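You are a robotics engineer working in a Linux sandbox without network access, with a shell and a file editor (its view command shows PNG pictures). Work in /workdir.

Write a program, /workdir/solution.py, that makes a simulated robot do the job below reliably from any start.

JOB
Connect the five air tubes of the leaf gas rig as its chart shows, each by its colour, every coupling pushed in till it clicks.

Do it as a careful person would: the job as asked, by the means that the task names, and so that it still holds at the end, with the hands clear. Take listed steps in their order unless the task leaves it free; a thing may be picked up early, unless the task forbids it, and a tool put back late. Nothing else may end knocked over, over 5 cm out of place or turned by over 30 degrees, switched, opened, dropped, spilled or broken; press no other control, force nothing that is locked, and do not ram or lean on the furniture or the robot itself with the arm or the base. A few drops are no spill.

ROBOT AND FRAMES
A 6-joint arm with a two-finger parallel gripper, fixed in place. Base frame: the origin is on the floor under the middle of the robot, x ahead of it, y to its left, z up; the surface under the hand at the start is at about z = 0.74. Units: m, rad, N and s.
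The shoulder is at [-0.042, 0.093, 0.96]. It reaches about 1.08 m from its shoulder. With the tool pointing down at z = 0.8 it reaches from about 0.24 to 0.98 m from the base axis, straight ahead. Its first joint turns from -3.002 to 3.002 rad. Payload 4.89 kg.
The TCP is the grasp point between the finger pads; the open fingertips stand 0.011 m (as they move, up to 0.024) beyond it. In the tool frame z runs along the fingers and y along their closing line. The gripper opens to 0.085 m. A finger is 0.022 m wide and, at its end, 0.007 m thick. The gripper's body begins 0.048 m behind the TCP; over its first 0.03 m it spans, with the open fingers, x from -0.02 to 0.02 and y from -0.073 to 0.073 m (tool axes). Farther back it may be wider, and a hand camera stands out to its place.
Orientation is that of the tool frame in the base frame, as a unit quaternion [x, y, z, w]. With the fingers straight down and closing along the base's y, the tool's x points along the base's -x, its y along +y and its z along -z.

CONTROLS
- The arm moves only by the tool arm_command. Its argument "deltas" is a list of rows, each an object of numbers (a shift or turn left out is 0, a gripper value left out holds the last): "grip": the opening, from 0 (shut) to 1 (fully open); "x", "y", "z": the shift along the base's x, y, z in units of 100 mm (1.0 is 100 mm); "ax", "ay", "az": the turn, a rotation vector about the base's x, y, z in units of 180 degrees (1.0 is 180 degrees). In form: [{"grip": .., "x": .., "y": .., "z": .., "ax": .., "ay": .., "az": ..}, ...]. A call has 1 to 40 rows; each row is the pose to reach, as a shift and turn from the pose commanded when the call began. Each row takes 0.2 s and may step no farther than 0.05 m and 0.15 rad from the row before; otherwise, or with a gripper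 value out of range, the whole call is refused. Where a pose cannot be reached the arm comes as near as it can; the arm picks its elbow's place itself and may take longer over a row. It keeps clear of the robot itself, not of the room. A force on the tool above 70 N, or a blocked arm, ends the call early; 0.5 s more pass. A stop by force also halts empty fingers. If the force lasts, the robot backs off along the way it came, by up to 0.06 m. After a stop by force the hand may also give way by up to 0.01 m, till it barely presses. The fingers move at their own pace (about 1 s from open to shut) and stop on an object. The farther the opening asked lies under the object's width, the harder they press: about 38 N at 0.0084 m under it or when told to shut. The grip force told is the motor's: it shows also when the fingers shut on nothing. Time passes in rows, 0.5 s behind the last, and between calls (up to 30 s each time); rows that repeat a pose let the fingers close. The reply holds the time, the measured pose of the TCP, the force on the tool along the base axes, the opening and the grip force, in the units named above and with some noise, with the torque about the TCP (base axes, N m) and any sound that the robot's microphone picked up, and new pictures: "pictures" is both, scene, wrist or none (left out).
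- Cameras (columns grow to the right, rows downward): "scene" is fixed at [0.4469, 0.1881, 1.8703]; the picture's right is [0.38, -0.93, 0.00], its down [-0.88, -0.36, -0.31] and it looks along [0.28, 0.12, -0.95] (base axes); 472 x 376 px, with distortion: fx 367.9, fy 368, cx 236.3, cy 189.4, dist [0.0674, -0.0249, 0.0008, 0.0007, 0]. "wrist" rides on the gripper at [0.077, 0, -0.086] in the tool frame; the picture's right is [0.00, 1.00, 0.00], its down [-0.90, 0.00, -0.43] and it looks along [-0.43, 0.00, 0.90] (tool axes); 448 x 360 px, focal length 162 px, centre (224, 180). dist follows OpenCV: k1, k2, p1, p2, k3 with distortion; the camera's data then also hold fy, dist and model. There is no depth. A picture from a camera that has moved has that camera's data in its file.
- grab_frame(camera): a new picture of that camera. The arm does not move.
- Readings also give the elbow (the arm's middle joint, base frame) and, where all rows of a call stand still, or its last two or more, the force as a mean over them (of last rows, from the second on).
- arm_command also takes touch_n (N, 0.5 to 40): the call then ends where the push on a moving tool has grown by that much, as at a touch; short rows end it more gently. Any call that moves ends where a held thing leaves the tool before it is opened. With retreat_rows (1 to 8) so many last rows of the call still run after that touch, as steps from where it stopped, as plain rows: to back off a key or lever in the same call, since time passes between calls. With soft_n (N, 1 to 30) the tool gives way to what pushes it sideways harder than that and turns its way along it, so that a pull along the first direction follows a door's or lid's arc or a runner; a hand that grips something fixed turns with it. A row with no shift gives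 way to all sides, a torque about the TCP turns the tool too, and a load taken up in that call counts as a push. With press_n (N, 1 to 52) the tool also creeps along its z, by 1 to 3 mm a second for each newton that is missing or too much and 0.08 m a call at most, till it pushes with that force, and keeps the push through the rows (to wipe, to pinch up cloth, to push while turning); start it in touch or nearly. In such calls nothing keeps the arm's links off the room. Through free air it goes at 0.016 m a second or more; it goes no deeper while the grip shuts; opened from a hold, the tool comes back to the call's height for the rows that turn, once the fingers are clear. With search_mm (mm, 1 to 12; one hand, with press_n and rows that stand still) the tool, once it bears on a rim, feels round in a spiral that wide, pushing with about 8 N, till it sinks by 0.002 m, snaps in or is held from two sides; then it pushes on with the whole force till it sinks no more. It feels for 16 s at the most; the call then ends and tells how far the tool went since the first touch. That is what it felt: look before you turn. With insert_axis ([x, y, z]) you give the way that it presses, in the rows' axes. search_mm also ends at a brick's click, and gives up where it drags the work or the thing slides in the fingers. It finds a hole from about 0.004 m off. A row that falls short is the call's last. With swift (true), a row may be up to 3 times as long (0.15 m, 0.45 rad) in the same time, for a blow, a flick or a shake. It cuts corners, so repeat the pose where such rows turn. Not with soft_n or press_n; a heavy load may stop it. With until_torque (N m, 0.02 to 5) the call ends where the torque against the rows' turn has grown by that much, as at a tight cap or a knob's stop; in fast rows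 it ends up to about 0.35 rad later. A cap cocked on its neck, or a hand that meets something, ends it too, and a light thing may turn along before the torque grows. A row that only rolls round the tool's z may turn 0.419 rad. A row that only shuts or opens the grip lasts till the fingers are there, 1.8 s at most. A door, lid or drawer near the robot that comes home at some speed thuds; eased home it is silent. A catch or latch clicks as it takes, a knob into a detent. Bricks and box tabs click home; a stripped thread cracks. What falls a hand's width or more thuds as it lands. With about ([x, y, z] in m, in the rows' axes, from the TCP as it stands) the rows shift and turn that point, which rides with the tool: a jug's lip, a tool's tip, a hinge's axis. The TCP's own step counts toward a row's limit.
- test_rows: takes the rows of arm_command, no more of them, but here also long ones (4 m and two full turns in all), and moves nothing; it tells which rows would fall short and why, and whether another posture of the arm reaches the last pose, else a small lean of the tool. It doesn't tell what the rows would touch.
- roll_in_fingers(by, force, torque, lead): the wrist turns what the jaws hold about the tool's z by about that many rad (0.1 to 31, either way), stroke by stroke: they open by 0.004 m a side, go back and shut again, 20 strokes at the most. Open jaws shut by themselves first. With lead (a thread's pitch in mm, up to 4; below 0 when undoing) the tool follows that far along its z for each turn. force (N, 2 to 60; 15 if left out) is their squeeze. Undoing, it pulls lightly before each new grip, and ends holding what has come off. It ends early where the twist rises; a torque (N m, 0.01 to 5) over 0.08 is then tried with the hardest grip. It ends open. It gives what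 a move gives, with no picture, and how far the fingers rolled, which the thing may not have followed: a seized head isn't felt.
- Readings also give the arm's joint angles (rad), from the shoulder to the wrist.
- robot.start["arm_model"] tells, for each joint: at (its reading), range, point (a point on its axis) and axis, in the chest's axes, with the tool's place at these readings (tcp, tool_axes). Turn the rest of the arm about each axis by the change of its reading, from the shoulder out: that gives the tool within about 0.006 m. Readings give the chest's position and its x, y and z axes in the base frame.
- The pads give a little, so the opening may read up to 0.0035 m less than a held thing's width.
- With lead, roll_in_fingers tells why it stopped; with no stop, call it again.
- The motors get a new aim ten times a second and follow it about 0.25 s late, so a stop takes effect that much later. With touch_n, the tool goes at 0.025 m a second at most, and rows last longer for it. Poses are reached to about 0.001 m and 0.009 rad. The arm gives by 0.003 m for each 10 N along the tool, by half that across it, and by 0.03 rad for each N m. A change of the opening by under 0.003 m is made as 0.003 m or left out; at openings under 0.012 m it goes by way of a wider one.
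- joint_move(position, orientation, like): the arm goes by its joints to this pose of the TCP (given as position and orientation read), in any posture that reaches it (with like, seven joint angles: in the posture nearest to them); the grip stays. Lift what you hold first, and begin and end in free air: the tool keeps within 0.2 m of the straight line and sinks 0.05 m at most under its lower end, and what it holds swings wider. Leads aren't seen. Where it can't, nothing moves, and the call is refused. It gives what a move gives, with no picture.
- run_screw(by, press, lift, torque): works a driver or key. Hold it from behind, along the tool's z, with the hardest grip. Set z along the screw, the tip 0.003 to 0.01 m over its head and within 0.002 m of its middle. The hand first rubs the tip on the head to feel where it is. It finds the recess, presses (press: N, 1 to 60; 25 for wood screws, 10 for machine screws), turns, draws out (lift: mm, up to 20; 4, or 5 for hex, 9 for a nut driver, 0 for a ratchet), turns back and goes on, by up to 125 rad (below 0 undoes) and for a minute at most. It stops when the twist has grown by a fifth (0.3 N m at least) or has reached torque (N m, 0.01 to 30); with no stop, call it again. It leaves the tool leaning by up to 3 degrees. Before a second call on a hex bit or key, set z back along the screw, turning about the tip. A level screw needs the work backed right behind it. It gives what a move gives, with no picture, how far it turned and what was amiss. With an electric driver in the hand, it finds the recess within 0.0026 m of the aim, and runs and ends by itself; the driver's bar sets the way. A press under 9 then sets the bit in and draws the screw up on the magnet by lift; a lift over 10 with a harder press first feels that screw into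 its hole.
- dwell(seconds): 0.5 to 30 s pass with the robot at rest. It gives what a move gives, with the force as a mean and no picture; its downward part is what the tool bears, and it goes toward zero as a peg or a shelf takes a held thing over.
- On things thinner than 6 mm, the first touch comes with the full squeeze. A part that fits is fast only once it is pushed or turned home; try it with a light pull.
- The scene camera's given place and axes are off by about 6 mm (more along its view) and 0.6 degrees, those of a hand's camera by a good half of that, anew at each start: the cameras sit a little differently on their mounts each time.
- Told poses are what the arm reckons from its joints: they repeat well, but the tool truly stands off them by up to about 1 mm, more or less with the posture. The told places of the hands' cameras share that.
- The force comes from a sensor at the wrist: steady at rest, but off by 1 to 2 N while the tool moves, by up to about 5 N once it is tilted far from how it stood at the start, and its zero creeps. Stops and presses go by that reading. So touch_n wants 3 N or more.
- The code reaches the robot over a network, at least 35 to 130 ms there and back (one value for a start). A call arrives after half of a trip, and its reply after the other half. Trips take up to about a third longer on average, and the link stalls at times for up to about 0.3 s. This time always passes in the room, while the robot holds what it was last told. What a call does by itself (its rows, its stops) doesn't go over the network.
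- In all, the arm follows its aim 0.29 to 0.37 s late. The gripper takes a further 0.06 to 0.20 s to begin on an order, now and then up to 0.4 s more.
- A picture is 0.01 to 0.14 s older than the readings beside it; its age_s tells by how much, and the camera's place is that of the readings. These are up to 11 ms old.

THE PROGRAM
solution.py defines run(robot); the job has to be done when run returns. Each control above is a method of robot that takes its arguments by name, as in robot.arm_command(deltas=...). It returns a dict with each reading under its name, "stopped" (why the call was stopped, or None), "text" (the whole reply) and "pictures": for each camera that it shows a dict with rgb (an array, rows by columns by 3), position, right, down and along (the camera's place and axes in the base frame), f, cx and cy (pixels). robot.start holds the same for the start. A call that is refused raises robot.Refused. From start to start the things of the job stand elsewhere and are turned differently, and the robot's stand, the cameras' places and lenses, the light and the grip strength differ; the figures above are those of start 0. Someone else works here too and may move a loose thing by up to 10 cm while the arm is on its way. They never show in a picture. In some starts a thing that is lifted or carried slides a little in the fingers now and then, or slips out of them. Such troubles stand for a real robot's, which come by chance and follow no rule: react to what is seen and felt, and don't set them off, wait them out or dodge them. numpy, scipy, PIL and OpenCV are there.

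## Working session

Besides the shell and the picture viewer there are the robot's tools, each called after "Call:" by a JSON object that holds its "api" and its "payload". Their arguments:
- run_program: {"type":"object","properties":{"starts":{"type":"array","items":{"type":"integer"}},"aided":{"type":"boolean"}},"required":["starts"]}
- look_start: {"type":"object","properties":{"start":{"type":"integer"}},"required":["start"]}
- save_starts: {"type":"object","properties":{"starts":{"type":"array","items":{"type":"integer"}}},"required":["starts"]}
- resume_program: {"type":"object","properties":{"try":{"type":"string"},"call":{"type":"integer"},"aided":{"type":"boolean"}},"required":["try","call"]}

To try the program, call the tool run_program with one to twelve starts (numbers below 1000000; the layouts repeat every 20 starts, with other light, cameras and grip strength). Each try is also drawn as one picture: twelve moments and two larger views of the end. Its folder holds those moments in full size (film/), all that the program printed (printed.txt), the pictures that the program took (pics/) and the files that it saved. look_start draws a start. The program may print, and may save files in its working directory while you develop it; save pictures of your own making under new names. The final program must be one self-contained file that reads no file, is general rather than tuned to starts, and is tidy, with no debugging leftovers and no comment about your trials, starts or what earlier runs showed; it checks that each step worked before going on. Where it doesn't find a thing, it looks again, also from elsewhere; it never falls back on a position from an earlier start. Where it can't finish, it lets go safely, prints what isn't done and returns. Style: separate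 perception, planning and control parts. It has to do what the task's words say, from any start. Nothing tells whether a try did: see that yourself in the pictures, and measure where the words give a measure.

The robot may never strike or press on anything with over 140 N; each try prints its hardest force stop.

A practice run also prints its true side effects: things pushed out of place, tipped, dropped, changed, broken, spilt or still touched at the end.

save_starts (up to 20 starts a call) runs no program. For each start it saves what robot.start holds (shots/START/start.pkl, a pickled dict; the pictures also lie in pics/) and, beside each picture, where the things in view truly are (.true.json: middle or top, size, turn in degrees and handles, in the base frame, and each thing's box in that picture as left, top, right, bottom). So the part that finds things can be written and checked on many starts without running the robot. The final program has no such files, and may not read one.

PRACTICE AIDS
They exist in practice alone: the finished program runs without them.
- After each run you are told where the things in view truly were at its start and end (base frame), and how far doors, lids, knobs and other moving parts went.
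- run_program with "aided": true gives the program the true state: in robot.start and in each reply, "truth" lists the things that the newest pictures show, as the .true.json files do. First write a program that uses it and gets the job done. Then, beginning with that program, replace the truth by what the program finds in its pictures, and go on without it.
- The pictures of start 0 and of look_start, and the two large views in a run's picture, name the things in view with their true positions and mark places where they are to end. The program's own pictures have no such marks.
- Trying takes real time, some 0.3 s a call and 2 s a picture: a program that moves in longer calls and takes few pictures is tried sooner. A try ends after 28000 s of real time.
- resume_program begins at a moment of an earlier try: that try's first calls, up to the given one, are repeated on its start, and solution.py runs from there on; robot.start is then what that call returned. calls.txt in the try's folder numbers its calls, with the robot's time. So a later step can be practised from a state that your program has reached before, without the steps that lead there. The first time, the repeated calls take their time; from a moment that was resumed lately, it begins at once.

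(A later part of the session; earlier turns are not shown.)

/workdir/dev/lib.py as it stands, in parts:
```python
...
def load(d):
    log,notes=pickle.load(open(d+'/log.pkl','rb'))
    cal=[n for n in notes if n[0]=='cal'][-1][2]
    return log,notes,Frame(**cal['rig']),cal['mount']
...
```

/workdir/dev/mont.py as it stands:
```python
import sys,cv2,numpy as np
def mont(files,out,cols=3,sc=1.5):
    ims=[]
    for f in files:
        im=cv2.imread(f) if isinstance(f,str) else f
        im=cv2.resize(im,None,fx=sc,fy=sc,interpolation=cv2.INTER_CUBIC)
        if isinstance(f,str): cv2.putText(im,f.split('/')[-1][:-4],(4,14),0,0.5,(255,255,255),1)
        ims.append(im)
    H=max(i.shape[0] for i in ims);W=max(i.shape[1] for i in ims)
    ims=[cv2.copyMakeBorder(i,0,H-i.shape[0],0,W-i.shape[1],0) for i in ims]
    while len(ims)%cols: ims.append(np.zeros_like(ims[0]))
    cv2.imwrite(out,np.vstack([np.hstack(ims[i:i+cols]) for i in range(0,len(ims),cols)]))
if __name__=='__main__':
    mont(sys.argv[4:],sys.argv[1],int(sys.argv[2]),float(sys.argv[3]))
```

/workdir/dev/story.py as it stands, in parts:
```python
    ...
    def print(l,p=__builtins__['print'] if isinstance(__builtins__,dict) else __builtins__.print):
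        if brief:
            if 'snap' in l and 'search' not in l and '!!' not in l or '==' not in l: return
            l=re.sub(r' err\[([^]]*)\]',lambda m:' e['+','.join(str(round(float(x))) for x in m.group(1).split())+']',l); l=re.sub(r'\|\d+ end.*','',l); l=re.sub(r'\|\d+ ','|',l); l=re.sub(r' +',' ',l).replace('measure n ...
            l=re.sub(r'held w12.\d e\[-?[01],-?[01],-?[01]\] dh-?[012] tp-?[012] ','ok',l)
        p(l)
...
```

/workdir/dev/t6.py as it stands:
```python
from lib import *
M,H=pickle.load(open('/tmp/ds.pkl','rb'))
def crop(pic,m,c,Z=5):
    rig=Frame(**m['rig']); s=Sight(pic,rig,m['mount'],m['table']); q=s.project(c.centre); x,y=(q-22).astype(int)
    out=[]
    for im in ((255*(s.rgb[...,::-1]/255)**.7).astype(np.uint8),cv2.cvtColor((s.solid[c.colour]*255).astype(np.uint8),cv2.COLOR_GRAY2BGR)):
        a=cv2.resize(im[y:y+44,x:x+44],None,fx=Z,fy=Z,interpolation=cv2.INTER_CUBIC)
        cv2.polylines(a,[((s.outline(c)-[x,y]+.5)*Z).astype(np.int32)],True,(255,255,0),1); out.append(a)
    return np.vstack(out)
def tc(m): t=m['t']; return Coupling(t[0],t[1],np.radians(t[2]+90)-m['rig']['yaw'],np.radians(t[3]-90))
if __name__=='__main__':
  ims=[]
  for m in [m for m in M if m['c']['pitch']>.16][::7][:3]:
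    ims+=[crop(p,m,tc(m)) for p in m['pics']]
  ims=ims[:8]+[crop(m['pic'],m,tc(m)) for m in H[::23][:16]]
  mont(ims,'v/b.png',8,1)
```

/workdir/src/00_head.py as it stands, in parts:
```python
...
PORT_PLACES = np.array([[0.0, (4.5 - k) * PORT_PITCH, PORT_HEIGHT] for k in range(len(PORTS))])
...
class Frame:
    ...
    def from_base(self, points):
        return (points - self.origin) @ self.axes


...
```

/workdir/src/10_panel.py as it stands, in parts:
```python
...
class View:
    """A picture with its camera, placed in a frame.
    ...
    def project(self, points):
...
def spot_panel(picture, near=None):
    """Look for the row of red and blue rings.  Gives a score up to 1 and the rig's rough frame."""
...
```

```bash
cd /workdir && cat src/60_job.py dev/rec.py dev/story.py dev/lib.py
```

```text
OPEN = 0.03
CARRY_HEIGHT = 0.33


class Job:
    """Runs the job, and checks each step before it goes on."""

    def __init__(self, robot):
        self.robot = robot
        self.arm = Arm(robot.start)
        self.hand = Hand(robot, self.arm)
        self.seated = {}
        self.loose = {}
        self.mount = np.zeros(6)
        self.rig = self.table = self.plan = None

    # ---- looking ----

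    def find_rig(self):
        """Find the panel, and calibrate the wrist camera on its rings."""
        _, rig = spot_panel(self.robot.start["pictures"]["scene"])
        self.hand.use_frame(rig)
        self.hand.move(Pose(np.array([-0.15, 0, 0.20]), 0, np.radians(30)), rest=2, pictures="wrist", opening=OPEN)
        first = self.hand.picture()
        _, rig = spot_panel(first, rig)
        sightings = [(first, find_rings(View(first, rig), 0.03))]
        rig, self.mount, misfit = fit_panel(sightings, rig, self.mount)
        for *tip, heading, tilt in ((-0.09, 0.10, 0.08, -35, 35), (-0.06, 0.10, 0.07, 0, 18),
                                    (-0.07, 0.0, 0.12, 40, 0), (-0.07, 0.0, 0.12, -40, 0),
                                    (-0.06, -0.10, 0.07, 0, 18), (-0.09, -0.10, 0.08, 35, 35)):
            self.hand.use_frame(rig)
            self.hand.move(Pose(np.array(tip), *np.radians([heading, tilt])), rest=2, pictures="wrist")
            picture = self.hand.picture()
            rings = find_rings(View(picture, rig, self.mount), 0.008)
            if rings:
                sightings.append((picture, rings))
                rig, self.mount, misfit = fit_panel(sightings, rig, self.mount)
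        self.rig = rig
        self.hand.use_frame(rig)
        self.table = table_colour(View(first, rig, self.mount))
        self.plan = Planner(self.arm, rig, self.robot.start["pictures"]["wrist"], self.seated)
        note("cal", rig=rig, mount=self.mount, table=self.table)
        return misfit < 0.5

    def travel(self, pose, **options):
        return self.hand.move(*self.plan.way(self.hand.pose, pose, OPEN), **options)

    def sight(self):
        return Sight(self.hand.picture(), self.rig, self.mount, self.table)

    def look(self, pose):
        self.travel(pose, rest=2, pictures="wrist", opening=OPEN)
        return self.sight()

    def look_down(self, x, y, height=0.28):
        return self.look(self.plan.within_reach(Pose(np.array([x, y, height]))))

    def is_loose(self, sight, coupling):
        """Whether a coupling lies on the table, and is not one of those in the panel."""
        around = coupling.centre + grid(*[np.linspace(-0.03, 0.03, 7)] * 2, 0.0)
        pixel = sight.project(coupling.centre)
        seats = [seated_coupling(colour, port) for port, colour in self.seated.items() if colour == coupling.colour]
        return (sight.sample(sight.table, around).mean() > 0.2
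                and all(outside_by(sight.outline(seat), pixel[None])[0] > 1 for seat in seats))

    def spot(self, sight, colour):
        """The loose couplings of a colour that a picture from above shows."""
        found = find_couplings([sight], colour, sight.position - 0.4, sight.position + 0.4)
        return [coupling for coupling in found if self.is_loose(sight, coupling)]

    def survey(self):
        """Note where all the loose couplings lie."""
        self.loose = {colour: [] for colour in COLOURS}
        for y in (-0.3, 0.0, 0.3):
            sight = self.look_down(0.0, y, 0.30)
            for colour in COLOURS:
                self.loose[colour] += [c for c in self.spot(sight, colour) if abs(c.centre[1] - y) < 0.16 or c.centre[1] * y > y * y > 0]
        note("survey", loose=self.loose)

    def search(self, colour):
        """Look for the loose couplings of a colour, first where they were last."""
        wanted = 2 - len(self.ports_taken(colour))
        places = []
        if self.loose[colour]:
            x, y, _ = np.mean([c.centre for c in self.loose[colour]], axis=0)
            places.append((x + 0.06, y, 0.2 if wanted == 2 else 0.14))
        if wanted == 1:
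            y = PORT_PLACES[self.ports_taken(colour)[0]][1]
            places += [(-0.03, y + aside, 0.16) for aside in (0.1, -0.1)] + [(-0.1, y, 0.25)]
        else:
            places += [(x, y, 0.3) for x in (0.0, 0.12) for y in (-0.35, 0.0, 0.35, 0.6)]
        for x, y, height in places:
            sight = self.look_down(min(x, 0.12), y, height if x < 0.02 else max(height, 0.17))
            found = self.spot(sight, colour)
            if found:
                self.loose[colour] = found[:wanted + 1]
                return sight
        return None

    def measure(self, rough):
        """Look closely at a coupling from three sides.  Gives it as it is measured, or None, and the sights."""
        sights = []
        across, along = left_of(wrap(2 * rough.heading) / 2), level(wrap(2 * rough.heading) / 2)
        for offset in (0.05 * across - 0.06 * along, 0.0 * along, -0.05 * across - 0.06 * along):
            pose = self.plan.view(rough.centre, offset, OPEN, self.hand.pose)
            if pose is not None:
                sights.append(self.look(pose))
        found = []
        if len(sights) > 1:
            found = find_couplings(sights, rough.colour, rough.centre - 0.045, rough.centre + 0.045)
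        found = [c for c in found if self.is_loose(sights[0], c)]
        coupling = min(found, key=lambda c: np.linalg.norm(c.centre - rough.centre), default=None)
        note("measure", rough=rough, coupling=coupling, n=len(sights))
        return coupling, sights

    def ports_taken(self, colour):
        return [port for port in PORTS_OF[colour] if port in self.seated]

    # ---- handling ----

    def take(self, grasp):
        """Go down round a coupling or a tube and shut the fingers.  Tells whether it is held."""
        hand, pose = self.hand, grasp.pose
        self.travel(pose.shifted(0.045 * UP), opening=grasp.opening)
        hand.move(pose.shifted(0.012 * UP), speed=0.08)
        hand.move(pose, speed=0.025, touch_n=4, rest=1)
        short = hand.pose.tip[2] - pose.tip[2]
        held = False
        if short < 0.0025:
            hand.move(opening=0, rest=1)
            held = self.holds(grasp)
        note("take", grasp=grasp, short=short, width=hand.opening, held=held)
        if not held:
            self.let_go(grasp.opening)
        return held

    def holds(self, grasp):
        width = 2 * (TUBE_RADIUS if grasp.coupling is None else SLEEVE_RADIUS)
        return abs(self.hand.opening - width + 0.0003) < (0.003 if grasp.coupling is None else 0.0012)

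    def let_go(self, opening=OPEN):
        """Open the fingers, and draw them up and back."""
        hand = self.hand
        hand.move(opening=opening, rest=1)
        hand.move(self.plan.within_reach(hand.pose.shifted(-0.055 * hand.pose.axes[:, 2])), speed=0.1)

    def make_way(self, grasp, coupling):
        """Move a coupling that cannot be taken where it lies.  Tells whether it was moved."""
        colour = coupling.colour
        x, y, _ = coupling.centre
        sight = self.look_down(min(x, 0.05), y, 0.22)
        anchor = (self.ports_taken(colour) or [None])[0]
        grasps = [grasp] if grasp is not None else self.plan.pinches([sight], colour, coupling.centre, self.loose[colour])
        for grasp in islice(grasps, 5):
            end = self.plan.drag([sight], grasp, coupling, anchor)
            note("drag", grasp=grasp, end=end)
            if end is not None:
                if not self.take(grasp):
                    return False
                self.hand.move(grasp.pose.shifted(0.015 * UP), end.shifted(0.015 * UP), end.shifted(0.002 * UP), speed=0.1)
                self.let_go(grasp.opening)
                self.loose[colour] = [replace(c, centre=c.centre + end.tip - grasp.pose.tip) for c in self.loose[colour]]
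                return True
        return False

    def carry(self, grasp, port, aside):
        """Bring the held coupling before its port.  With aside, the whole tube is lifted and let down there."""
        hand = self.hand
        seat = seated_coupling(grasp.coupling.colour, port)
        before = grasp.pose_for(seat).shifted([-0.02, 0, 0])
        near = before.shifted([-0.02, 0, 0.025])
        hand.move(hand.pose.shifted(0.03 * UP), speed=0.08, rest=2, pictures="wrist")
        note("held", grasp=grasp)
        if aside is None:
            hand.move(*self.plan.way(hand.pose, near, 0.013, 0.07), speed=0.12, rest=2, pictures="wrist")
        else:
            over = replace(before, tip=np.array([-0.06, before.tip[1] + aside, CARRY_HEIGHT]))
            way = [hand.pose.at_height(0.12), hand.pose.at_height(CARRY_HEIGHT), over, over.at_height(0.27)]
            hand.move(*map(self.plan.within_reach, way), speed=0.15)
            if self.holds(grasp):
                hand.move(near, speed=0.12, rest=2, pictures="wrist")
            self.loose[seat.colour] = [replace(seat, centre=seat.centre + [-0.04, 1.5 * aside, 0])]
        note("held", grasp=grasp)
        return self.holds(grasp) and hand.move(before, speed=0.06)

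    def push_in(self, grasp, port):
        """Push the held coupling into the port.  Tells whether it clicked."""
        hand = self.hand
        home = grasp.pose_for(seated_coupling(grasp.coupling.colour, port))
        hand.move(home.shifted([0.007, 0, 0]), speed=0.02, touch_n=28, rest=2)
        note("push", port=port, depth=hand.measured().tip[0] - home.tip[0], force=hand.force)
        if hand.reply.get("heard") != "snap":
            hand.move(home.shifted([-0.013, 0, 0]), speed=0.03)
            hand.move(rest=3, press_n=28, search_mm=7, insert_axis=self.rig.axes[:, 0].tolist())
            hand.pose = hand.measured()
            note("search", port=port, depth=hand.measured().tip[0] - home.tip[0], force=hand.force)
        return hand.reply.get("heard") == "snap"

    def put_down(self, grasp):
        """Lay what is held on the table in front of the panel."""
        hand = self.hand
        if hand.opening > 0.001:
            hand.move(hand.pose.shifted([min(-0.07 - hand.pose.tip[0], 0), 0, 0]), speed=0.06)
            hand.move(hand.pose.at_height(0.03), speed=0.1)
            hand.move(hand.pose.at_height(0.007), speed=0.025, touch_n=4)
        self.let_go()

    # ---- the job ----

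    def plug_one(self, colour):
        """One attempt to bring an end of this tube into a port."""
        if self.search(colour) is None:
            return
        free = [port for port in PORTS_OF[colour] if port not in self.seated]
        others = [c for name, some in self.loose.items() if name != colour for c in some]
        choices = []
        for rough in self.loose[colour]:
            cost, port, aside = 0.0, free[0], None
            if len(free) == 2:
                other = next((c for c in self.loose[colour] if c is not rough), None)
                cost, port, aside = self.plan.laying(rough, other, others)
            cost += min([grasp.cost for grasp in self.plan.coupling_grasps(rough)], default=10)
            choices.append((cost, rough, port, aside))
        stuck = []
        for cost, rough, port, aside in sorted(choices, key=lambda choice: choice[0]):
            if not any(self.plan.coupling_grasps(rough)):
                stuck.append((10, None, rough))
                continue
            coupling, sights = self.measure(rough)
            if coupling is None:
                continue
            grasp = self.plan.best_grasp(sights, coupling)
            note("grasp", grasp=grasp, port=port, aside=aside, cost=cost)
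            if grasp is None or not grasp.can_plug or grasp.cost > 2:
                stuck.append((10 if grasp is None else grasp.cost, grasp, coupling))
                continue
            if self.take(grasp):
                if self.carry(grasp, port, aside) and self.push_in(grasp, port):
                    self.seated[port] = colour
                    self.let_go()
                    if len(free) == 1:
                        self.loose[colour] = []
                else:
                    self.put_down(grasp)
            return
        for cost, grasp, coupling in sorted(stuck, key=lambda option: option[0]):
            if self.make_way(grasp if cost < 6 else None, coupling):
                return

    def next_colour(self, tries):
        """The next tube from the right, or before it a loose tube that lies where it is to go."""
        left = [colour for colour in sorted(COLOURS, key=lambda colour: -PORTS_OF[colour][1])
                if len(self.ports_taken(colour)) < 2 and tries[colour] < 8]
        for colour in left:
            if self.ports_taken(colour):
                return colour
        if left:
            high, low = PORT_PLACES[PORTS_OF[left[0]], 1]
            for colour in left[1:]:
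                if any(low - 0.05 < c.centre[1] < high + 0.03 and c.centre[0] < 0 for c in self.loose[colour]):
                    return colour
        return left[0] if left else None

    def run(self):
        self.find_rig()
        self.survey()
        tries = dict.fromkeys(COLOURS, 0)
        while (colour := self.next_colour(tries)) is not None:
            tries[colour] += 1
            note("try", colour=colour)
            self.plug_one(colour)
        self.look_down(-0.08, 0.0, 0.2)
        note("end", seated=dict(self.seated), tries=tries)


def run(robot):
    Job(robot).run()


# ---- development recorder ----
import pickle as _pk
class _Rec:
    def __init__(s, robot):
        s._r=robot; s.start=robot.start; s.Refused=robot.Refused; s.log=[('start',{},robot.start)]
    def __getattr__(s, name):
        fn=getattr(s._r,name)
        def call(**kw):
            rep=fn(**kw)
            s.log.append((name,{a:b for a,b in kw.items() if a!='deltas'},rep))
            return rep
        return call
_NOTES=[]
_REC=[None]
def note(tag,**kw):
    _NOTES.append((tag,len(_REC[0].log)-1,_plain(kw)))
    if tag=='end': print('seated',len(kw['seated']),'tries',list(kw['tries'].values()))
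_run=run
def run(robot):
    r=_Rec(robot); _REC[0]=r
    try: _run(r)
    finally:
        _pk.dump((r.log,_NOTES),open('log.pkl','wb'))
def _plain(x):
    if isinstance(x,(list,tuple)): return [_plain(a) for a in x]
    if isinstance(x,dict): return {k:_plain(v) for k,v in x.items()}
    if hasattr(x,'__dataclass_fields__'): return {k:_plain(getattr(x,k)) for k in x.__dataclass_fields__}
    return x
from lib import *
import re
def C(d): return None if d is None else Coupling(**d)
def fc(d): return 'None' if d is None else f"{np.round(d['centre'],3)} h{np.degrees(wrap(d['heading'])):.0f} p{np.degrees(d['pitch']):.0f}"
def near_truth(log,i,rig,c):
    T=[t for t in truth(log,i,rig) if t[0]==c['colour']]
    if not T: return ''
    t=min(T,key=lambda t:np.linalg.norm(t[1]-c['centre']))
    return f" err{np.round((c['centre']-t[1])*1000,1)} dh{np.degrees(wrap(c['heading']+rig.yaw-np.radians(t[2]+90))):.0f} tp{90-t[3]:.0f}"
def story(d,lo=0,hi=10**6,brief=False):
    log,notes,rig,mount=load(d); ev=[]
    for tag,i,k in notes:
        s=None
        if tag=='try': s='== '+k['colour']
        elif tag=='survey': s='survey '+str({c:len(v) for c,v in k['loose'].items()})
        elif tag=='measure': s=f"measure n{k['n']} "+(fc(k['coupling'])+near_truth(log,i,rig,k['coupling']) if k['coupling'] else 'NONE '+fc(k['rough']))
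        elif tag=='grasp': g=k['grasp']; s='grasp '+('None' if g is None else f"tilt{np.degrees(g['pose']['tilt']):.0f} o{g['opening']} cost{g['cost']:.1f}")+f" port{k['port']} aside{k['aside']} c{k['cost']:.1f}"
        elif tag=='take': s=f"take short{k['short']*1000:.1f} w{k['width']*1000:.1f} {k['held']}"
        elif tag=='drag': g=k['grasp']; s=f"drag {'pinch' if g['coupling'] is None else 'coupling'} {g['pose']['tip'].round(3)} h{np.degrees(g['pose']['heading']):.0f} c{g['cost']:.1f} -> "+('None' if k['end'] is None else f"{k['end']['tip'].round(3)} h{np.degrees(k['end']['heading']):.0f}")
        elif tag in('push','search'): s=f"{tag} p{k['port']} d{k['depth']*1000:.1f} f{k['force'].round(0)} {log[i][2].get('heard')}"
        elif tag=='held':
            r=log[i][2]; g=k['grasp']; G=Grasp(Pose(**g['pose']),0,0,C(g['coupling']))
            p=Pose.of_tool(rig.from_base(np.array(r['position'])),rig.axes.T@Rotation.from_quat(r['orientation']).as_matrix()); c=G.coupling_at(p)
            s=f"held w{r['grip_width']*1000:.1f}"+near_truth(log,i,rig,c.__dict__)+''.join(f' {a}={np.round(b,4)}' for a,b in k.items() if a!='grasp')
        elif tag not in('fit','cal'): s=tag+' '+str(k)[:200]
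        if s: ev.append((i,s))
    for i,(n,kw,r) in enumerate(log):
        if r.get('stopped') and not ({'touch_n','search_mm'}&set(kw)): ev.append((i-.1,'!! stopped: '+r['stopped'][:120]))
        if r.get('heard') and r['heard']!='snap': ev.append((i-.1,'!! heard '+r['heard']))
    line=''
    def print(l,p=__builtins__['print'] if isinstance(__builtins__,dict) else __builtins__.print):
        if brief:
            if 'snap' in l and 'search' not in l and '!!' not in l or '==' not in l: return
            l=re.sub(r' err\[([^]]*)\]',lambda m:' e['+','.join(str(round(float(x))) for x in m.group(1).split())+']',l); l=re.sub(r'\|\d+ end.*','',l); l=re.sub(r'\|\d+ ','|',l); l=re.sub(r' +',' ',l).replace('measure n3','m').replace('take short0.0 ','take ').replace('grasp tilt','g').replace(' o0.03 ',' ').replace('asideNone c0.0','')
            l=re.sub(r'held w12.\d e\[-?[01],-?[01],-?[01]\] dh-?[012] tp-?[012] ','ok',l)
        p(l)
    for i,s in sorted(ev,key=lambda e:e[0]):
        if lo<=i<=hi:
            if s.startswith('=='): print(line); line=f'[{i}] {s}'
            else: line+=f' |{round(i)} {s}'
    print(line)
if __name__=='__main__':
    if sys.argv[1]=='-b':
        for a in sys.argv[2:]:
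            for d in sorted(glob.glob('runs/'+a)): print('#',d); story(d,brief=True)
    else: story(glob.glob('runs/'+sys.argv[1])[0],*map(int,sys.argv[2:]))
import numpy as _n; _n.set_printoptions(suppress=True,linewidth=200)
import sys,glob,pickle,numpy as np,cv2
sys.path.insert(0,'/workdir/dev')
from mont import mont
src=''.join(open(f).read() for f in sorted(glob.glob('/workdir/src/*.py')))
exec(compile(src,'src','exec'))
def note(*a,**k): pass
def load(d):
    log,notes=pickle.load(open(d+'/log.pkl','rb'))
    cal=[n for n in notes if n[0]=='cal'][-1][2]
    return log,notes,Frame(**cal['rig']),cal['mount']
def wrist(log,i):
    while 'wrist' not in (log[i][2].get('pictures') or {}): i-=1
    return log[i][2]['pictures']['wrist']
def truth(log,i,rig):
    out=[]
    for t in log[i][2].get('truth',[]):
        if 'coupling' in t['name']: out.append((t['name'].split()[0],rig.from_base(np.array(t['centre'])),t['yaw'],t['tilt']))
    return out
```

```bash
cd /workdir && cat dev/tx.py dev/t7.py dev/t8.py dev/ds.py && python3 dev/story.py 009_start19 | cut -c1-600 && python3 - <<'E'
import pickle,glob
log,notes=pickle.load(open('runs/009_start2/log.pkl','rb'))
import collections
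c=collections.Counter()
for n,k,r in log:
    c[tuple(sorted(r.keys()))]+=1
for k,v in c.items(): print(v,k)
for i,(n,k,r) in enumerate(log):
    if 'out of reach' in r.get('text',''): print(i,r['text'][:500]); break
E
```

```text
from lib import *
log,notes,rig,mount=load(glob.glob('runs/'+sys.argv[1])[0])
for i in map(int,sys.argv[2:]):
    n,kw,r=log[i]; p=Pose.of_tool(rig.from_base(np.array(r['position'])),rig.axes.T@Rotation.from_quat(r['orientation']).as_matrix())
    print(i,{k:v for k,v in kw.items() if k!='insert_axis'},p.tip.round(4),np.degrees([p.heading,p.tilt,p.roll]).round(1),np.round(r['joint angles'],2)[3],'|',' '.join(l for l in r['text'].split('\n') if not l.split(':')[0] in('t','position','orientation','moment','joint angles','elbow','chest position','chest axes','truth','gripper_force'))[:520])
from lib import *
R=[]
for d in sorted(sum([glob.glob('runs/'+a) for a in sys.argv[1:]],[])):
    log,notes,rig,mount=load(d); last=None
    for tag,i,k in notes:
        if tag=='held': last=(i,k)
        if tag=='push':
            j,kk=last; g=kk['grasp']; G=Grasp(Pose(**g['pose']),0,0,Coupling(**g['coupling'])); r=log[j][2]
            p=Pose.of_tool(rig.from_base(np.array(r['position'])),rig.axes.T@Rotation.from_quat(r['orientation']).as_matrix()); c=G.coupling_at(p)
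            T=[t for t in truth(log,j,rig) if t[0]==c.colour]; t=min(T,key=lambda t:np.linalg.norm(t[1]-c.centre))
            e=(t[1]-c.centre)*1000; pit=t[3]-90
            R.append((round(e[2]+22*np.sin(np.radians(pit)),1),round(e[1],1),round(e[0],1),pit,'S' if log[i][2].get('heard') else '-',round(k['depth']*1000,1),round(k['force'][0]),'stop' if log[i][2]['stopped'] else ''))
R.sort()
print('nozzle dz, dy, dx, pitch, snap, depth, f')
print(len(R)); print(' '.join('(%.1f %.1f %.1f p%d %s d%.1f f%d%s)'%r for r in R if r[4]=='-' or abs(r[0])>1.6 or abs(r[3])>3))
S=np.array([[r[5],r[6],r[2]] for r in R if r[4]=='S']); print(np.percentile(S,[0,5,50,95,100],axis=0))
from t6 import *
import lib
D=[(m,[Sight(p,Frame(**m['rig']),m['mount'],m['table']) for p in m['pics']]) for m in M[::2]]
def ev(name,sel=(0,1,2)):
    E=[]
    for m,S in D:
        g=replace(Coupling(**m['c']),pitch=0.); S=[S[k] for k in sel if S[k].sees(g.centre)]
        c,mis=fit_sleeve(S,g,[.01,.01,.01,1,.2]); t=tc(m)
        E.append(np.r_[(c.centre-t.centre)@g.axes*1000,np.degrees(c.pitch-t.pitch),mis])
    E=np.array(E); print(name,'mean',E.mean(0).round(2),'sd',E.std(0).round(2),'pitch pct',np.percentile(E[:,3],[0,5,95,100]).round(1),'by colour',[round(float(E[[m['c']['colour']==c for m,_ in D],3].mean()),1) for c in COLOURS]); return E
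if __name__=='__main__':
  for par in ([2,.004,1],[.1,.004,1.],[.1,.0045,2.],[-.2,.004,1.5]):
    lib.PAR[:]=par; ev(par)
  lib.PAR[:]=[.1,.0045,2.]; ev('02',(0,2)); ev('01',(0,1))
from lib import *
# dataset of close looks and in-hand looks, with truth
M=[];H=[]
for d in sorted(sum([glob.glob('runs/'+a) for a in sys.argv[1:]],[])):
    log,notes,rig,mount=load(d); table=[n for n in notes if n[0]=='cal'][-1][2]['table']
    def tr(i,c):
        T=[t for t in truth(log,i,rig) if t[0]==c['colour']]
        return min(T,key=lambda t:np.linalg.norm(t[1]-c['centre'])) if T else None
    for tag,i,k in notes:
        if tag=='measure' and k['coupling'] and k['n']==3:
            t=tr(i,k['coupling'])
            if t and np.linalg.norm(t[1]-k['coupling']['centre'])<.01: M.append(dict(d=d,i=i,pics=[wrist(log,j) for j in (i-2,i-1,i)],rig=rig.__dict__,mount=mount,table=table,c=k['coupling'],t=t))
        if tag=='held' and 'wrist' in (log[i][2].get('pictures') or {}):
            r=log[i][2]; g=k['grasp']; G=Grasp(Pose(**g['pose']),0,0,Coupling(**g['coupling']))
            p=Pose.of_tool(rig.from_base(np.array(r['position'])),rig.axes.T@Rotation.from_quat(r['orientation']).as_matrix()); c=G.coupling_at(p)
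            t=tr(i,c.__dict__)
            if t: H.append(dict(d=d,i=i,pic=wrist(log,i),rig=rig.__dict__,mount=mount,table=table,c=c.__dict__,t=t,pose=p.__dict__))
pickle.dump((M,H),open('/tmp/ds.pkl','wb')); print(len(M),len(H))
 |10 survey {'red': 2, 'yellow': 2, 'green': 2, 'blue': 2, 'purple': 2}
[10] == red |14 measure n3 [-0.056 -0.192  0.007] h-1 p10 err[1.2 0.2 1. ] dh-0 tp0 |14 grasp tilt26 o0.03 cost0.1 port0 aside-0.03 c0.0 |18 take short-0.0 w12.7 True |19 held w12.7 err[ 0.8 -1.3 -0.2] dh-1 tp0 |21 held w12.7 err[1.5 0.  0.2] dh1 tp9 |23 push p0 d-9.8 f[-2. -1. -0.] None |25 search p0 d-7.1 f[-12.  -1.   2.] None
[30] == purple |34 measure n3 [-0.061 -0.056  0.01 ] h70 p2 err[-0.  -0.1  3.2] dh1 tp0 |34 grasp tilt34 o0.03 cost1.0 port7 aside-0.03 c1.0 |38 take short0.0 w12.7 True |39 held w12.5 err[-0.6 -0.4  4.2] dh1 tp-5 |41 held w12.5 err[ 0.3 -0.8  3.4] dh-0 tp-3 |43 push p7 d-7.9 f[-3.  0.  2.] None |45 search p7 d2.7 f[-10.  -0.   1.] None
[47] == purple |51 measure n3 [-0.04  -0.199  0.007] h-18 p4 err[ 0.7 -0.4  0. ] dh-1 tp0 |51 grasp tilt16 o0.03 cost0.0 port9 aside0.03 c0.0 |55 take short0.0 w12.7 True |56 held w12.7 err[ 0.8 -0.3  0.2] dh-0 tp0 |58 held w12.7 err[ 0.7 -0.9 -0.2] dh1 tp0 |60 push p9 d0.7 f[-19.   1.   4.] snap
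[62] == purple |66 measure n3 [-0.116 -0.129  0.008] h51 p1 err[ 0.7 -0.6  0.8] dh-1 tp0 |66 grasp tilt16 o0.03 cost0.0 port7 asideNone c0.0 |70 take short0.0 w12.7 True |71 held w12.7 err[ 0.3 -0.3  0.1] dh0 tp0 |72 held w12.7 err[ 1.2 -0.7 -0.3] dh-0 tp0 |74 push p7 d0.6 f[-20.   2.   6.] snap
[76] == blue |80 measure n3 [0.1   0.322 0.007] h6 p7 err[ 0.2 -0.3  0.9] dh1 tp0 |80 grasp tilt16 o0.03 cost0.0 port6 aside0.09 c1.0 |84 take short0.0 w12.7 True |85 held w12.7 err[ 0.5  0.4 -0.4] dh-0 tp0 |87 held w12.7 err[ 0.3 -0.6 -0.9] dh-0 tp0 |89 push p6 d0.0 f[-24.   0.   4.] snap
[91] == blue |95 measure n3 [-0.107  0.02   0.007] h95 p-7 err[ 1.4 -1.3 -0. ] dh0 tp0 |95 grasp tilt16 o0.03 cost0.0 port8 asideNone c0.0 |100 take short0.0 w12.7 True |101 held w12.7 err[ 0.3 -0.8 -0. ] dh0 tp0 |102 held w12.7 err[-0.5 -1.   0.2] dh-0 tp0 |104 push p8 d-1.0 f[-26.   2.   5.] snap
[106] == green |110 measure n3 [ 0.107 -0.4    0.008] h15 p8 err[-0.1  0.9  2. ] dh-0 tp0 |110 grasp tilt24 o0.03 cost0.0 port2 aside-0.03 c0.0 |114 take short0.0 w12.7 True |115 held w12.7 err[ 0.4 -0.7  1.5] dh-0 tp0 |117 held w12.7 err[ 1.3 -0.6  2.2] dh-0 tp8 |119 push p2 d-9.4 f[-4. -0.  1.] None |121 search p2 d-5.4 f[-12.  -0.   2.] None
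[126] == green |130 measure n3 [-0.064  0.106  0.008] h15 p-2 err[ 1.2 -0.1 -0.1] dh-2 tp9 |130 grasp tilt16 o0.03 cost0.0 port2 aside-0.03 c0.0 |134 take short0.0 w12.7 True |135 held w12.7 err[ 1.1 -0.1 -1.7] dh-1 tp9 |137 held w12.7 err[ 1.7 -0.9 -1.6] dh-1 tp9 |139 push p2 d-5.6 f[2. 1. 4.] None |141 search p2 d-6.4 f[-12.  -0.   2.] None
[146] == green |150 measure n3 [-0.064  0.107  0.009] h5 p-3 err[ 0.4 -0.1 -0.5] dh-3 tp12 |150 grasp tilt13 o0.03 cost0.0 port2 aside-0.03 c0.0 |154 take short0.0 w12.7 True |155 held w12.7 err[ 1.3 -0.9 -0. ] dh-3 tp13 |157 held w12.7 err[ 1.  -0.8  0.6] dh-2 tp10 |159 push p2 d-8.8 f[-3.  1.  0.] None |161 search p2 d-6.8 f[-13.  -0.   1.] None
[166] == green |170 measure n3 [-0.065  0.106  0.01 ] h-1 p-17 err[ 1.7 -0.5 -0.2] dh-4 tp15 |170 grasp tilt-1 o0.03 cost0.0 port2 aside-0.03 c0.0 |174 take short0.0 w12.7 True |175 held w12.7 err[ 1.5  0.2 -0.6] dh-4 tp15 |177 held w12.7 err[ 1.9 -0.1  0.5] dh1 tp-2 |179 push p2 d0.3 f[-19.  -0.   4.] snap
[181] == green |184 drag pinch [-0.084  0.108  0.   ] h-4 c1.1 -> [-0.145  0.143  0.   ] h-4 |188 take short0.0 w2.0 True |189 !! heard pop
[191] == green |195 measure n3 [-0.039  0.098  0.006] h6 p6 err[ 1.8 -0.7 -1. ] dh-1 tp0 |195 grasp tilt24 o0.022 cost0.7 port5 asideNone c0.3 |198 take short2.7 w22.0 False
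[200] == green |204 measure n3 [-0.04   0.098  0.008] h8 p3 err[ 0.8 -0.2  0.2] dh0 tp0 |204 grasp tilt16 o0.03 cost0.0 port5 asideNone c0.0 |207 take short7.3 w30.0 False
[209] == green |213 measure n3 [-0.039  0.098  0.007] h6 p8 err[ 1.6 -0.6 -0.7] dh-1 tp0 |213 grasp tilt24 o0.03 cost0.0 port5 asideNone c0.0 |216 take short3.0 w30.0 False
[218] == red |222 measure n3 [-0.062  0.192  0.009] h14 p3 err[-0.1 -0.2  1.3] dh0 tp4 |222 grasp tilt19 o0.03 cost0.0 port0 aside-0.12 c0.7 |226 take short0.0 w12.7 True |227 held w12.7 err[1.2 0.  1.2] dh0 tp4 |229 held w12.7 err[ 0.4 -0.3  1.8] dh-0 tp7 |231 push p0 d-10.0 f[-3. -0.  1.] None |233 search p0 d-5.7 f[-13.  -0.   1.] None
[238] == red |242 measure n3 [-0.135  0.01   0.008] h-64 p7 err[0.5 0.  0.6] dh-0 tp0 |242 grasp tilt16 o0.03 cost0.0 port3 aside0.09 c0.7 |246 take short0.0 w12.7 True |247 held w12.7 err[ 1.1 -0.7  0.1] dh0 tp0 |249 held w12.7 err[ 1.3 -0.6 -0.4] dh1 tp0 |251 push p3 d-0.5 f[-23.   1.   4.] snap
[253] == red |257 measure n3 [-0.147  0.137  0.008] h59 p-5 err[ 0.6 -1.  -0.5] dh-3 tp5 |257 grasp tilt16 o0.022 cost1.4 port0 asideNone c0.0 |261 take short0.0 w12.7 True |262 held w12.7 err[ 0.7 -0.3 -1.9] dh-3 tp5 |263 held w12.7 err[ 1.2 -1.  -1.4] dh-3 tp5 |265 push p0 d-3.6 f[-1.  1.  0.] None |267 search p0 d-6.1 f[-12.   1.   2.] None
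[272] == red |276 measure n3 [-0.066  0.19   0.01 ] h28 p-4 err[0.3 0.3 0.1] dh-4 tp13 |276 grasp tilt12 o0.03 cost0.0 port0 asideNone c0.0 |280 take short0.0 w12.7 True |281 held w12.7 err[ 1.  -0.6  0.2] dh-5 tp13 |282 held w12.7 err[ 0.8 -0.5 -0.1] dh-3 tp9 |284 push p0 d-8.9 f[-2.  0.  0.] None |286 search p0 d-5.2 f[-14.  -0.   2.] None
[291] == red |295 measure n3 [-0.067  0.189  0.01 ] h24 p-19 err[ 0.7 -0.3  0.4] dh-5 tp12 |295 grasp tilt-3 o0.03 cost0.0 port0 asideNone c0.0 |299 take short0.0 w12.7 True |300 held w12.7 err[ 1.1 -0.   1.3] dh-6 tp12 |301 held w12.7 err[ 1.4 -0.8  0.8] dh2 tp-6 |303 push p0 d-4.4 f[-3.  1.  0.] None |305 search p0 d-0.3 f[-10.   2.   0.] snap
[307] == yellow |311 measure n3 [-0.137  0.313  0.007] h38 p7 err[ 1.3 -0.5  1. ] dh-1 tp0 |311 grasp tilt16 o0.03 cost0.0 port1 aside-0.09 c0.9 |315 take short0.0 w12.7 True |316 held w12.7 err[ 1.4 -0.1 -0.8] dh0 tp-1 |318 held w12.7 err[ 1.  -0.3  0.1] dh1 tp-1 |320 push p1 d-0.7 f[-22.   1.   5.] snap
[322] == yellow |326 measure n3 [-0.097  0.016  0.006] h-48 p11 err[ 0.3 -0.2 -1.1] dh-1 tp0 |326 grasp tilt27 o0.03 cost0.0 port4 asideNone c0.0 |330 take short0.0 w12.7 True |331 held w12.7 err[ 0.5 -0.4 -0.9] dh1 tp0 |332 held w12.7 err[ 0.4 -0.4 -1.2] dh3 tp10 |334 push p4 d-8.7 f[-1.  0.  0.] None |336 search p4 d-5.2 f[-13.  -0.   2.] None
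[341] == yellow |345 measure n3 [-0.065  0.021  0.007] h-31 p9 err[ 1.  -0.7 -0.5] dh-1 tp0 |345 grasp tilt25 o0.03 cost0.0 port4 asideNone c0.0 |349 take short-0.0 w12.7 True |350 held w12.7 err[ 1.3 -1.2  0.4] dh-0 tp0 |351 held w12.7 err[ 0.9 -0.7  0.6] dh1 tp9 |353 push p4 d-8.8 f[-6.  0.  1.] None |355 search p4 d-5.0 f[-13.   0.   2.] None
[360] == yellow |364 measure n3 [-0.065  0.022  0.007] h-30 p10 err[ 0.6 -0.4 -0.7] dh-1 tp0 |364 grasp tilt26 o0.03 cost0.0 port4 asideNone c0.0 |368 take short0.0 w12.7 True |369 held w12.7 err[ 1.  -0.1  0.2] dh0 tp0 |370 held w12.7 err[ 0.1 -0.8 -0.1] dh2 tp10 |372 push p4 d-9.1 f[-3.  0. -0.] None |374 search p4 d-6.6 f[-13.   0.   2.] None
[379] == yellow |383 measure n3 [-0.065  0.021  0.007] h-30 p9 err[ 1.   0.  -0.7] dh-1 tp0 |383 grasp tilt25 o0.03 cost0.0 port4 asideNone c0.0 |387 take short0.0 w12.7 True |388 held w12.7 err[ 0.4 -0.9  0.2] dh-0 tp-3 |389 held w12.7 err[ 0.7 -0.6  0. ] dh2 tp6 |391 push p4 d-9.1 f[-5.  1.  3.] None |393 search p4 d0.1 f[-12.  -0.   2.] snap |396 end {'seated': {9: 'purple', 7: 'purple', 6: 'blue', 8: 'blue', 2: 'green', 3: 'red', 0: 'red', 1: 'yellow', 4: 'yellow'}, 'tries': {'red': 6, 'yellow': 5, 'green': 8, 'blue': 2, 'purple': 3}}
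1 ('arm_model', 'chest axes', 'chest position', 'elbow', 'force', 'grip_width', 'gripper_force', 'joint angles', 'moment', 'orientation', 'pictures', 'position', 'stopped', 't', 'text', 'truth')
157 ('chest axes', 'chest position', 'elbow', 'force', 'grip_width', 'gripper_force', 'joint angles', "joints allow a turn about the tool's z of", 'mean force', 'moment', 'orientation', 'pictures', 'position', 'stopped', 't', 'text', 'truth')
109 ('chest axes', 'chest position', 'elbow', 'force', 'grip_width', 'gripper_force', 'joint angles', "joints allow a turn about the tool's z of", 'moment', 'orientation', 'pictures', 'position', 'stopped', 't', 'text', 'truth')
9 ('chest axes', 'chest position', 'elbow', 'force', 'grip_width', 'gripper_force', 'heard', 'joint angles', "joints allow a turn about the tool's z of", 'mean force', 'moment', 'orientation', 'pictures', 'position', 'stopped', 't', 'text', 'truth')
4 ('chest axes', 'chest position', 'elbow', 'force', 'grip_width', 'gripper_force', 'joint angles', "joints allow a turn about the tool's z of", 'moment', 'orientation', 'pictures', 'position', 'stopped', 'stopped in row 8', 't', 'text', 'truth')
1 ('chest axes', 'chest position', 'elbow', 'force', 'grip_width', 'gripper_force', 'heard', 'joint angles', "joints allow a turn about the tool's z of", 'mean force', 'moment', 'orientation', 'pictures', 'position', 'stopped', 'stopped in row 3', 't', 'text', 'the tool went since the first touch', 'truth')
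3 ('chest axes', 'chest position', 'elbow', 'force', 'grip_width', 'gripper_force', 'joint angles', "joints allow a turn about the tool's z of", 'mean force', 'moment', 'orientation', 'pictures', 'position', 'stopped', 'stopped in row 3', 't', 'text', 'the tool went since the first touch', 'truth')
4 ('chest axes', 'chest position', 'elbow', 'force', 'grip_width', 'gripper_force', 'joint angles', "joints allow a turn about the tool's z of", 'moment', 'orientation', 'pictures', 'position', 'stopped', 'stopped in row 7', 't', 'text', 'truth')
7 ('chest axes', 'chest position', 'elbow', 'force', 'grip_width', 'gripper_force', 'joint angles', "joints allow a turn about the tool's z of", 'moment', 'orientation', 'out of reach, approached as far as the arm can', 'pictures', 'position', 'stopped', 't', 'text', 'truth')
1 ('chest axes', 'chest position', 'elbow', 'force', 'grip_width', 'gripper_force', 'joint angles', "joints allow a turn about the tool's z of", 'mean force', 'moment', 'orientation', 'pictures', 'position', 'stopped', 't', 'text', 'the tool went since the first touch', 'truth')
1 ('chest axes', 'chest position', 'elbow', 'force', 'grip_width', 'gripper_force', 'joint angles', "joints allow a turn about the tool's z of", 'moment', 'orientation', 'pictures', 'position', 'stopped', 'stopped in row 9', 't', 'text', 'truth')
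93 t: 251.6
position: [0.9468, 0.2873, 0.8485]
orientation: [0.722, -0.681, -0.088, -0.089]
force: [-0.7, 0.5, 0.2]
moment: [-0.07, -0.13, -0.03]
grip_width: 0.0305
gripper_force: 0.0
joint angles: [0.105, 1.379, 0.0, 0.091, 1.489, 1.323, -1.522]
elbow: [0.474, 0.0501, 1.041]
out of reach, approached as far as the arm can: row 9 (row 9: joint 3 at its end (1 is at the shoulder); short by 0.002 m and 0.07 rad)
joints allow a turn about the tool's z of: [4.538, -1.396]
chest position: [-0.0, -0.0, 0.
```

```bash
cd /workdir && python3 dev/t7.py 'runs/009*' 'runs/008*' 2>&1 | tail -150 | cut -c1-150 | head -60
```

```text
nozzle dz, dy, dx, pitch, snap, depth, f
0

Traceback (most recent call last):
  File "/workdir/dev/t7.py", line 16, in <module>
    S=np.array([[r[5],r[6],r[2]] for r in R if r[4]=='S']); print(np.percentile(S,[0,5,50,95,100],axis=0))
                                                                  ~~~~~~~~~~~~~^^^^^^^^^^^^^^^^^^^^^^^^^^
IndexError: index -1 is out of bounds for axis 0 with size 0
```

```bash
cd /workdir && cat > /tmp/s1.py <<'E'
import sys; sys.path.insert(0,'/workdir/dev')
from lib import *
from multiprocessing import Pool
def f(k):
    s=pickle.load(open(f'/workdir/shots/{k}/start.pkl','rb'))
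    a,fa=spot_panel(s['pictures']['scene']); b,fb=spot_panel(s['pictures']['wrist'])
    # false score: blank the panel
    p=dict(s['pictures']['scene']); v=View(p,fa); rgb=p['rgb'].copy()
    for q in v.project(PORT_PLACES): cv2.circle(rgb,tuple(np.round(q).astype(int)),7,(150,150,150),-1)
    p['rgb']=rgb; c,_=spot_panel(p)
    return k,round(a,2),round(c,2),round(b,2),round(np.linalg.norm(fa.origin-fb.origin),2),fa.origin[:2].round(2),round(np.degrees(fa.yaw)),fa.from_base(np.array(s['position'])).round(2)
with Pool(8) as P:
    for r in P.map(f,range(40)): print(*r)
E
nproc; python3 /tmp/s1.py; python3 -c "
import json,glob
t=json.load(open(glob.glob('/workdir/shots/0/pics/*scene*.true.json')[0]))
for x in (t if isinstance(t,list) else t.get('things',t)): print(str(x)[:260])
" | grep -v -i 'coupling\|port' | head
```

```text
2
0 0.68 0.54 0.77 0.01 [0.72 0.37] 45 [-0.24  0.36  0.31]
1 0.97 0.48 0.62 0.05 [0.62 0.52] 45 [-0.56 -0.3   0.34]
2 0.97 0.49 0.62 0.03 [0.67 0.51] 45 [-0.4  -0.29  0.35]
3 0.95 0.44 0.61 0.0 [0.68 0.47] 45 [-0.56 -0.21  0.32]
4 0.81 0.67 0.62 0.04 [0.74 0.47] 45 [-0.23  0.25  0.33]
5 0.96 0.42 0.78 0.01 [0.66 0.37] 45 [-0.22 -0.01  0.38]
6 0.96 0.5 0.85 0.05 [0.69 0.28] 43 [-0.14  0.13  0.36]
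7 0.97 0.58 0.61 0.0 [0.61 0.46] 45 [-0.32 -0.3   0.33]
8 0.91 0.47 0.49 0.33 [0.63 0.37] 43 [-0.17  0.28  0.4 ]
9 0.93 0.47 0.75 0.0 [0.54 0.4 ] 45 [-0.25 -0.28  0.35]
10 0.95 0.44 0.72 0.03 [0.64 0.4 ] 45 [-0.43 -0.3   0.4 ]
11 0.94 0.49 0.86 0.0 [0.58 0.44] 45 [-0.27  0.17  0.38]
12 0.96 0.53 0.81 0.01 [0.62 0.47] 45 [-0.35  0.01  0.38]
13 0.88 0.47 0.7 0.02 [0.56 0.45] 45 [-0.25  0.07  0.37]
14 0.97 0.44 0.55 0.01 [0.54 0.48] 47 [-0.24  0.26  0.4 ]
15 0.59 0.65 0.51 0.01 [0.65 0.35] 45 [-0.14  0.31  0.32]
16 0.94 0.56 0.85 0.02 [0.64 0.4 ] 45 [-0.3  -0.18  0.33]
17 0.69 0.4 0.91 0.04 [0.61 0.32] 45 [-0.25 -0.18  0.37]
18 0.95 0.41 0.83 0.04 [0.52 0.47] 45 [-0.25 -0.23  0.37]
19 0.75 0.61 0.74 0.03 [0.53 0.46] 45 [-0.16 -0.19  0.32]
20 0.95 0.52 0.75 0.02 [0.73 0.35] 45 [-0.4  -0.24  0.34]
21 0.9 0.48 0.6 0.01 [0.62 0.47] 45 [-0.43 -0.33  0.39]
22 0.92 0.53 0.7 0.02 [0.64 0.5 ] 43 [-0.28  0.26  0.39]
23 0.96 0.48 0.62 0.03 [0.69 0.5 ] 45 [-0.4  -0.04  0.41]
24 0.97 0.53 0.76 0.01 [0.72 0.45] 45 [-0.32  0.05  0.4 ]
25 0.95 0.5 0.85 0.03 [0.64 0.4 ] 45 [-0.36 -0.22  0.39]
26 0.95 0.39 0.78 0.01 [0.67 0.33] 45 [-0.45 -0.24  0.34]
27 0.96 0.48 0.55 0.24 [0.6  0.44] 43 [-0.23  0.31  0.39]
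28 0.92 0.45 0.89 0.02 [0.61 0.42] 45 [-0.2  -0.11  0.31]
29 0.96 0.53 0.59 0.02 [0.53 0.42] 45 [-0.2   0.15  0.39]
30 0.9 0.45 0.9 0.02 [0.66 0.42] 45 [-0.22  0.03  0.37]
31 0.55 0.54 0.82 0.03 [0.6  0.45] 45 [-0.19 -0.01  0.33]
32 0.94 0.49 0.55 0.02 [0.63 0.46] 45 [-0.3   0.42  0.39]
33 0.95 0.42 0.81 0.01 [0.58 0.44] 45 [-0.27 -0.02  0.38]
34 0.96 0.46 0.54 0.01 [0.55 0.46] 43 [-0.24  0.41  0.38]
35 0.96 0.46 0.9 0.02 [0.64 0.36] 45 [-0.27  0.05  0.36]
36 0.92 0.6 0.92 0.05 [0.65 0.39] 45 [-0.28 -0.14  0.36]
37 0.55 0.64 0.8 0.01 [0.58 0.28] 45 [-0.29 -0.25  0.38]
38 0.79 0.59 0.7 0.05 [0.51 0.48] 45 [-0.14  0.14  0.32]
39 0.93 0.44 0.61 0.02 [0.5  0.42] 47 [-0.09  0.05  0.4 ]
{'name': 'red tube', 'centre': [0.909, 0.122, 0.745], 'corners': [[0.867, 0.088, 0.747], [0.907, 0.068, 0.743], [0.968, 0.175, 0.747], [0.908, 0.199, 0.746]], 'top_z': 0.748, 'box': [285, 154, 323, 192]}
{'name': 'yellow tube', 'centre': [0.553, 0.558, 0.743], 'corners': [[0.503, 0.529, 0.742], [0.533, 0.506, 0.742], [0.614, 0.612, 0.746], [0.562, 0.624, 0.746]], 'top_z': 0.747, 'box': [121, 202, 151, 245]}
{'name': 'green tube', 'centre': [0.932, 0.115, 0.744], 'corners': [[0.881, 0.086, 0.745], [1.009, 0.097, 0.746], [0.996, 0.158, 0.746], [0.878, 0.127, 0.742]], 'top_z': 0.747, 'box': [300, 150, 324, 189]}
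{'name': 'blue tube', 'centre': [0.398, 0.605, 0.743], 'corners': [[0.356, 0.568, 0.742], [0.391, 0.549, 0.742], [0.454, 0.657, 0.746], [0.406, 0.681, 0.746]], 'top_z': 0.747, 'box': [78, 243, 117, 287]}
{'name': 'purple tube', 'centre': [0.681, 0.241, 0.743], 'corners': [[0.664, 0.191, 0.742], [0.706, 0.191, 0.742], [0.697, 0.316, 0.746], [0.644, 0.308, 0.746]], 'top_z': 0.747, 'box': [224, 212, 266, 239]}
```

```bash
cd /workdir && cat dev/mont.py && python3 - <<'E'
import sys; sys.path.insert(0,'/workdir/dev')
from lib import *
ims=[]
for k in (0,15,31,37,17,19):
    s=pickle.load(open(f'/workdir/shots/{k}/start.pkl','rb')); ims.append(s['pictures']['scene']['rgb'])
h=max(i.shape[0] for i in ims); w=max(i.shape[1] for i in ims)
ims=[np.pad(i,((0,h-i.shape[0]),(0,w-i.shape[1]),(0,0))) for i in ims]
cv2.imwrite('v/sc.png',np.vstack([np.hstack(ims[:3]),np.hstack(ims[3:])])[...,::-1])
E
```

```text
import sys,cv2,numpy as np
def mont(files,out,cols=3,sc=1.5):
    ims=[]
    for f in files:
        im=cv2.imread(f) if isinstance(f,str) else f
        im=cv2.resize(im,None,fx=sc,fy=sc,interpolation=cv2.INTER_CUBIC)
        if isinstance(f,str): cv2.putText(im,f.split('/')[-1][:-4],(4,14),0,0.5,(255,255,255),1)
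        ims.append(im)
    H=max(i.shape[0] for i in ims);W=max(i.shape[1] for i in ims)
    ims=[cv2.copyMakeBorder(i,0,H-i.shape[0],0,W-i.shape[1],0) for i in ims]
    while len(ims)%cols: ims.append(np.zeros_like(ims[0]))
    cv2.imwrite(out,np.vstack([np.hstack(ims[i:i+cols]) for i in range(0,len(ims),cols)]))
if __name__=='__main__':
    mont(sys.argv[4:],sys.argv[1],int(sys.argv[2]),float(sys.argv[3]))
```

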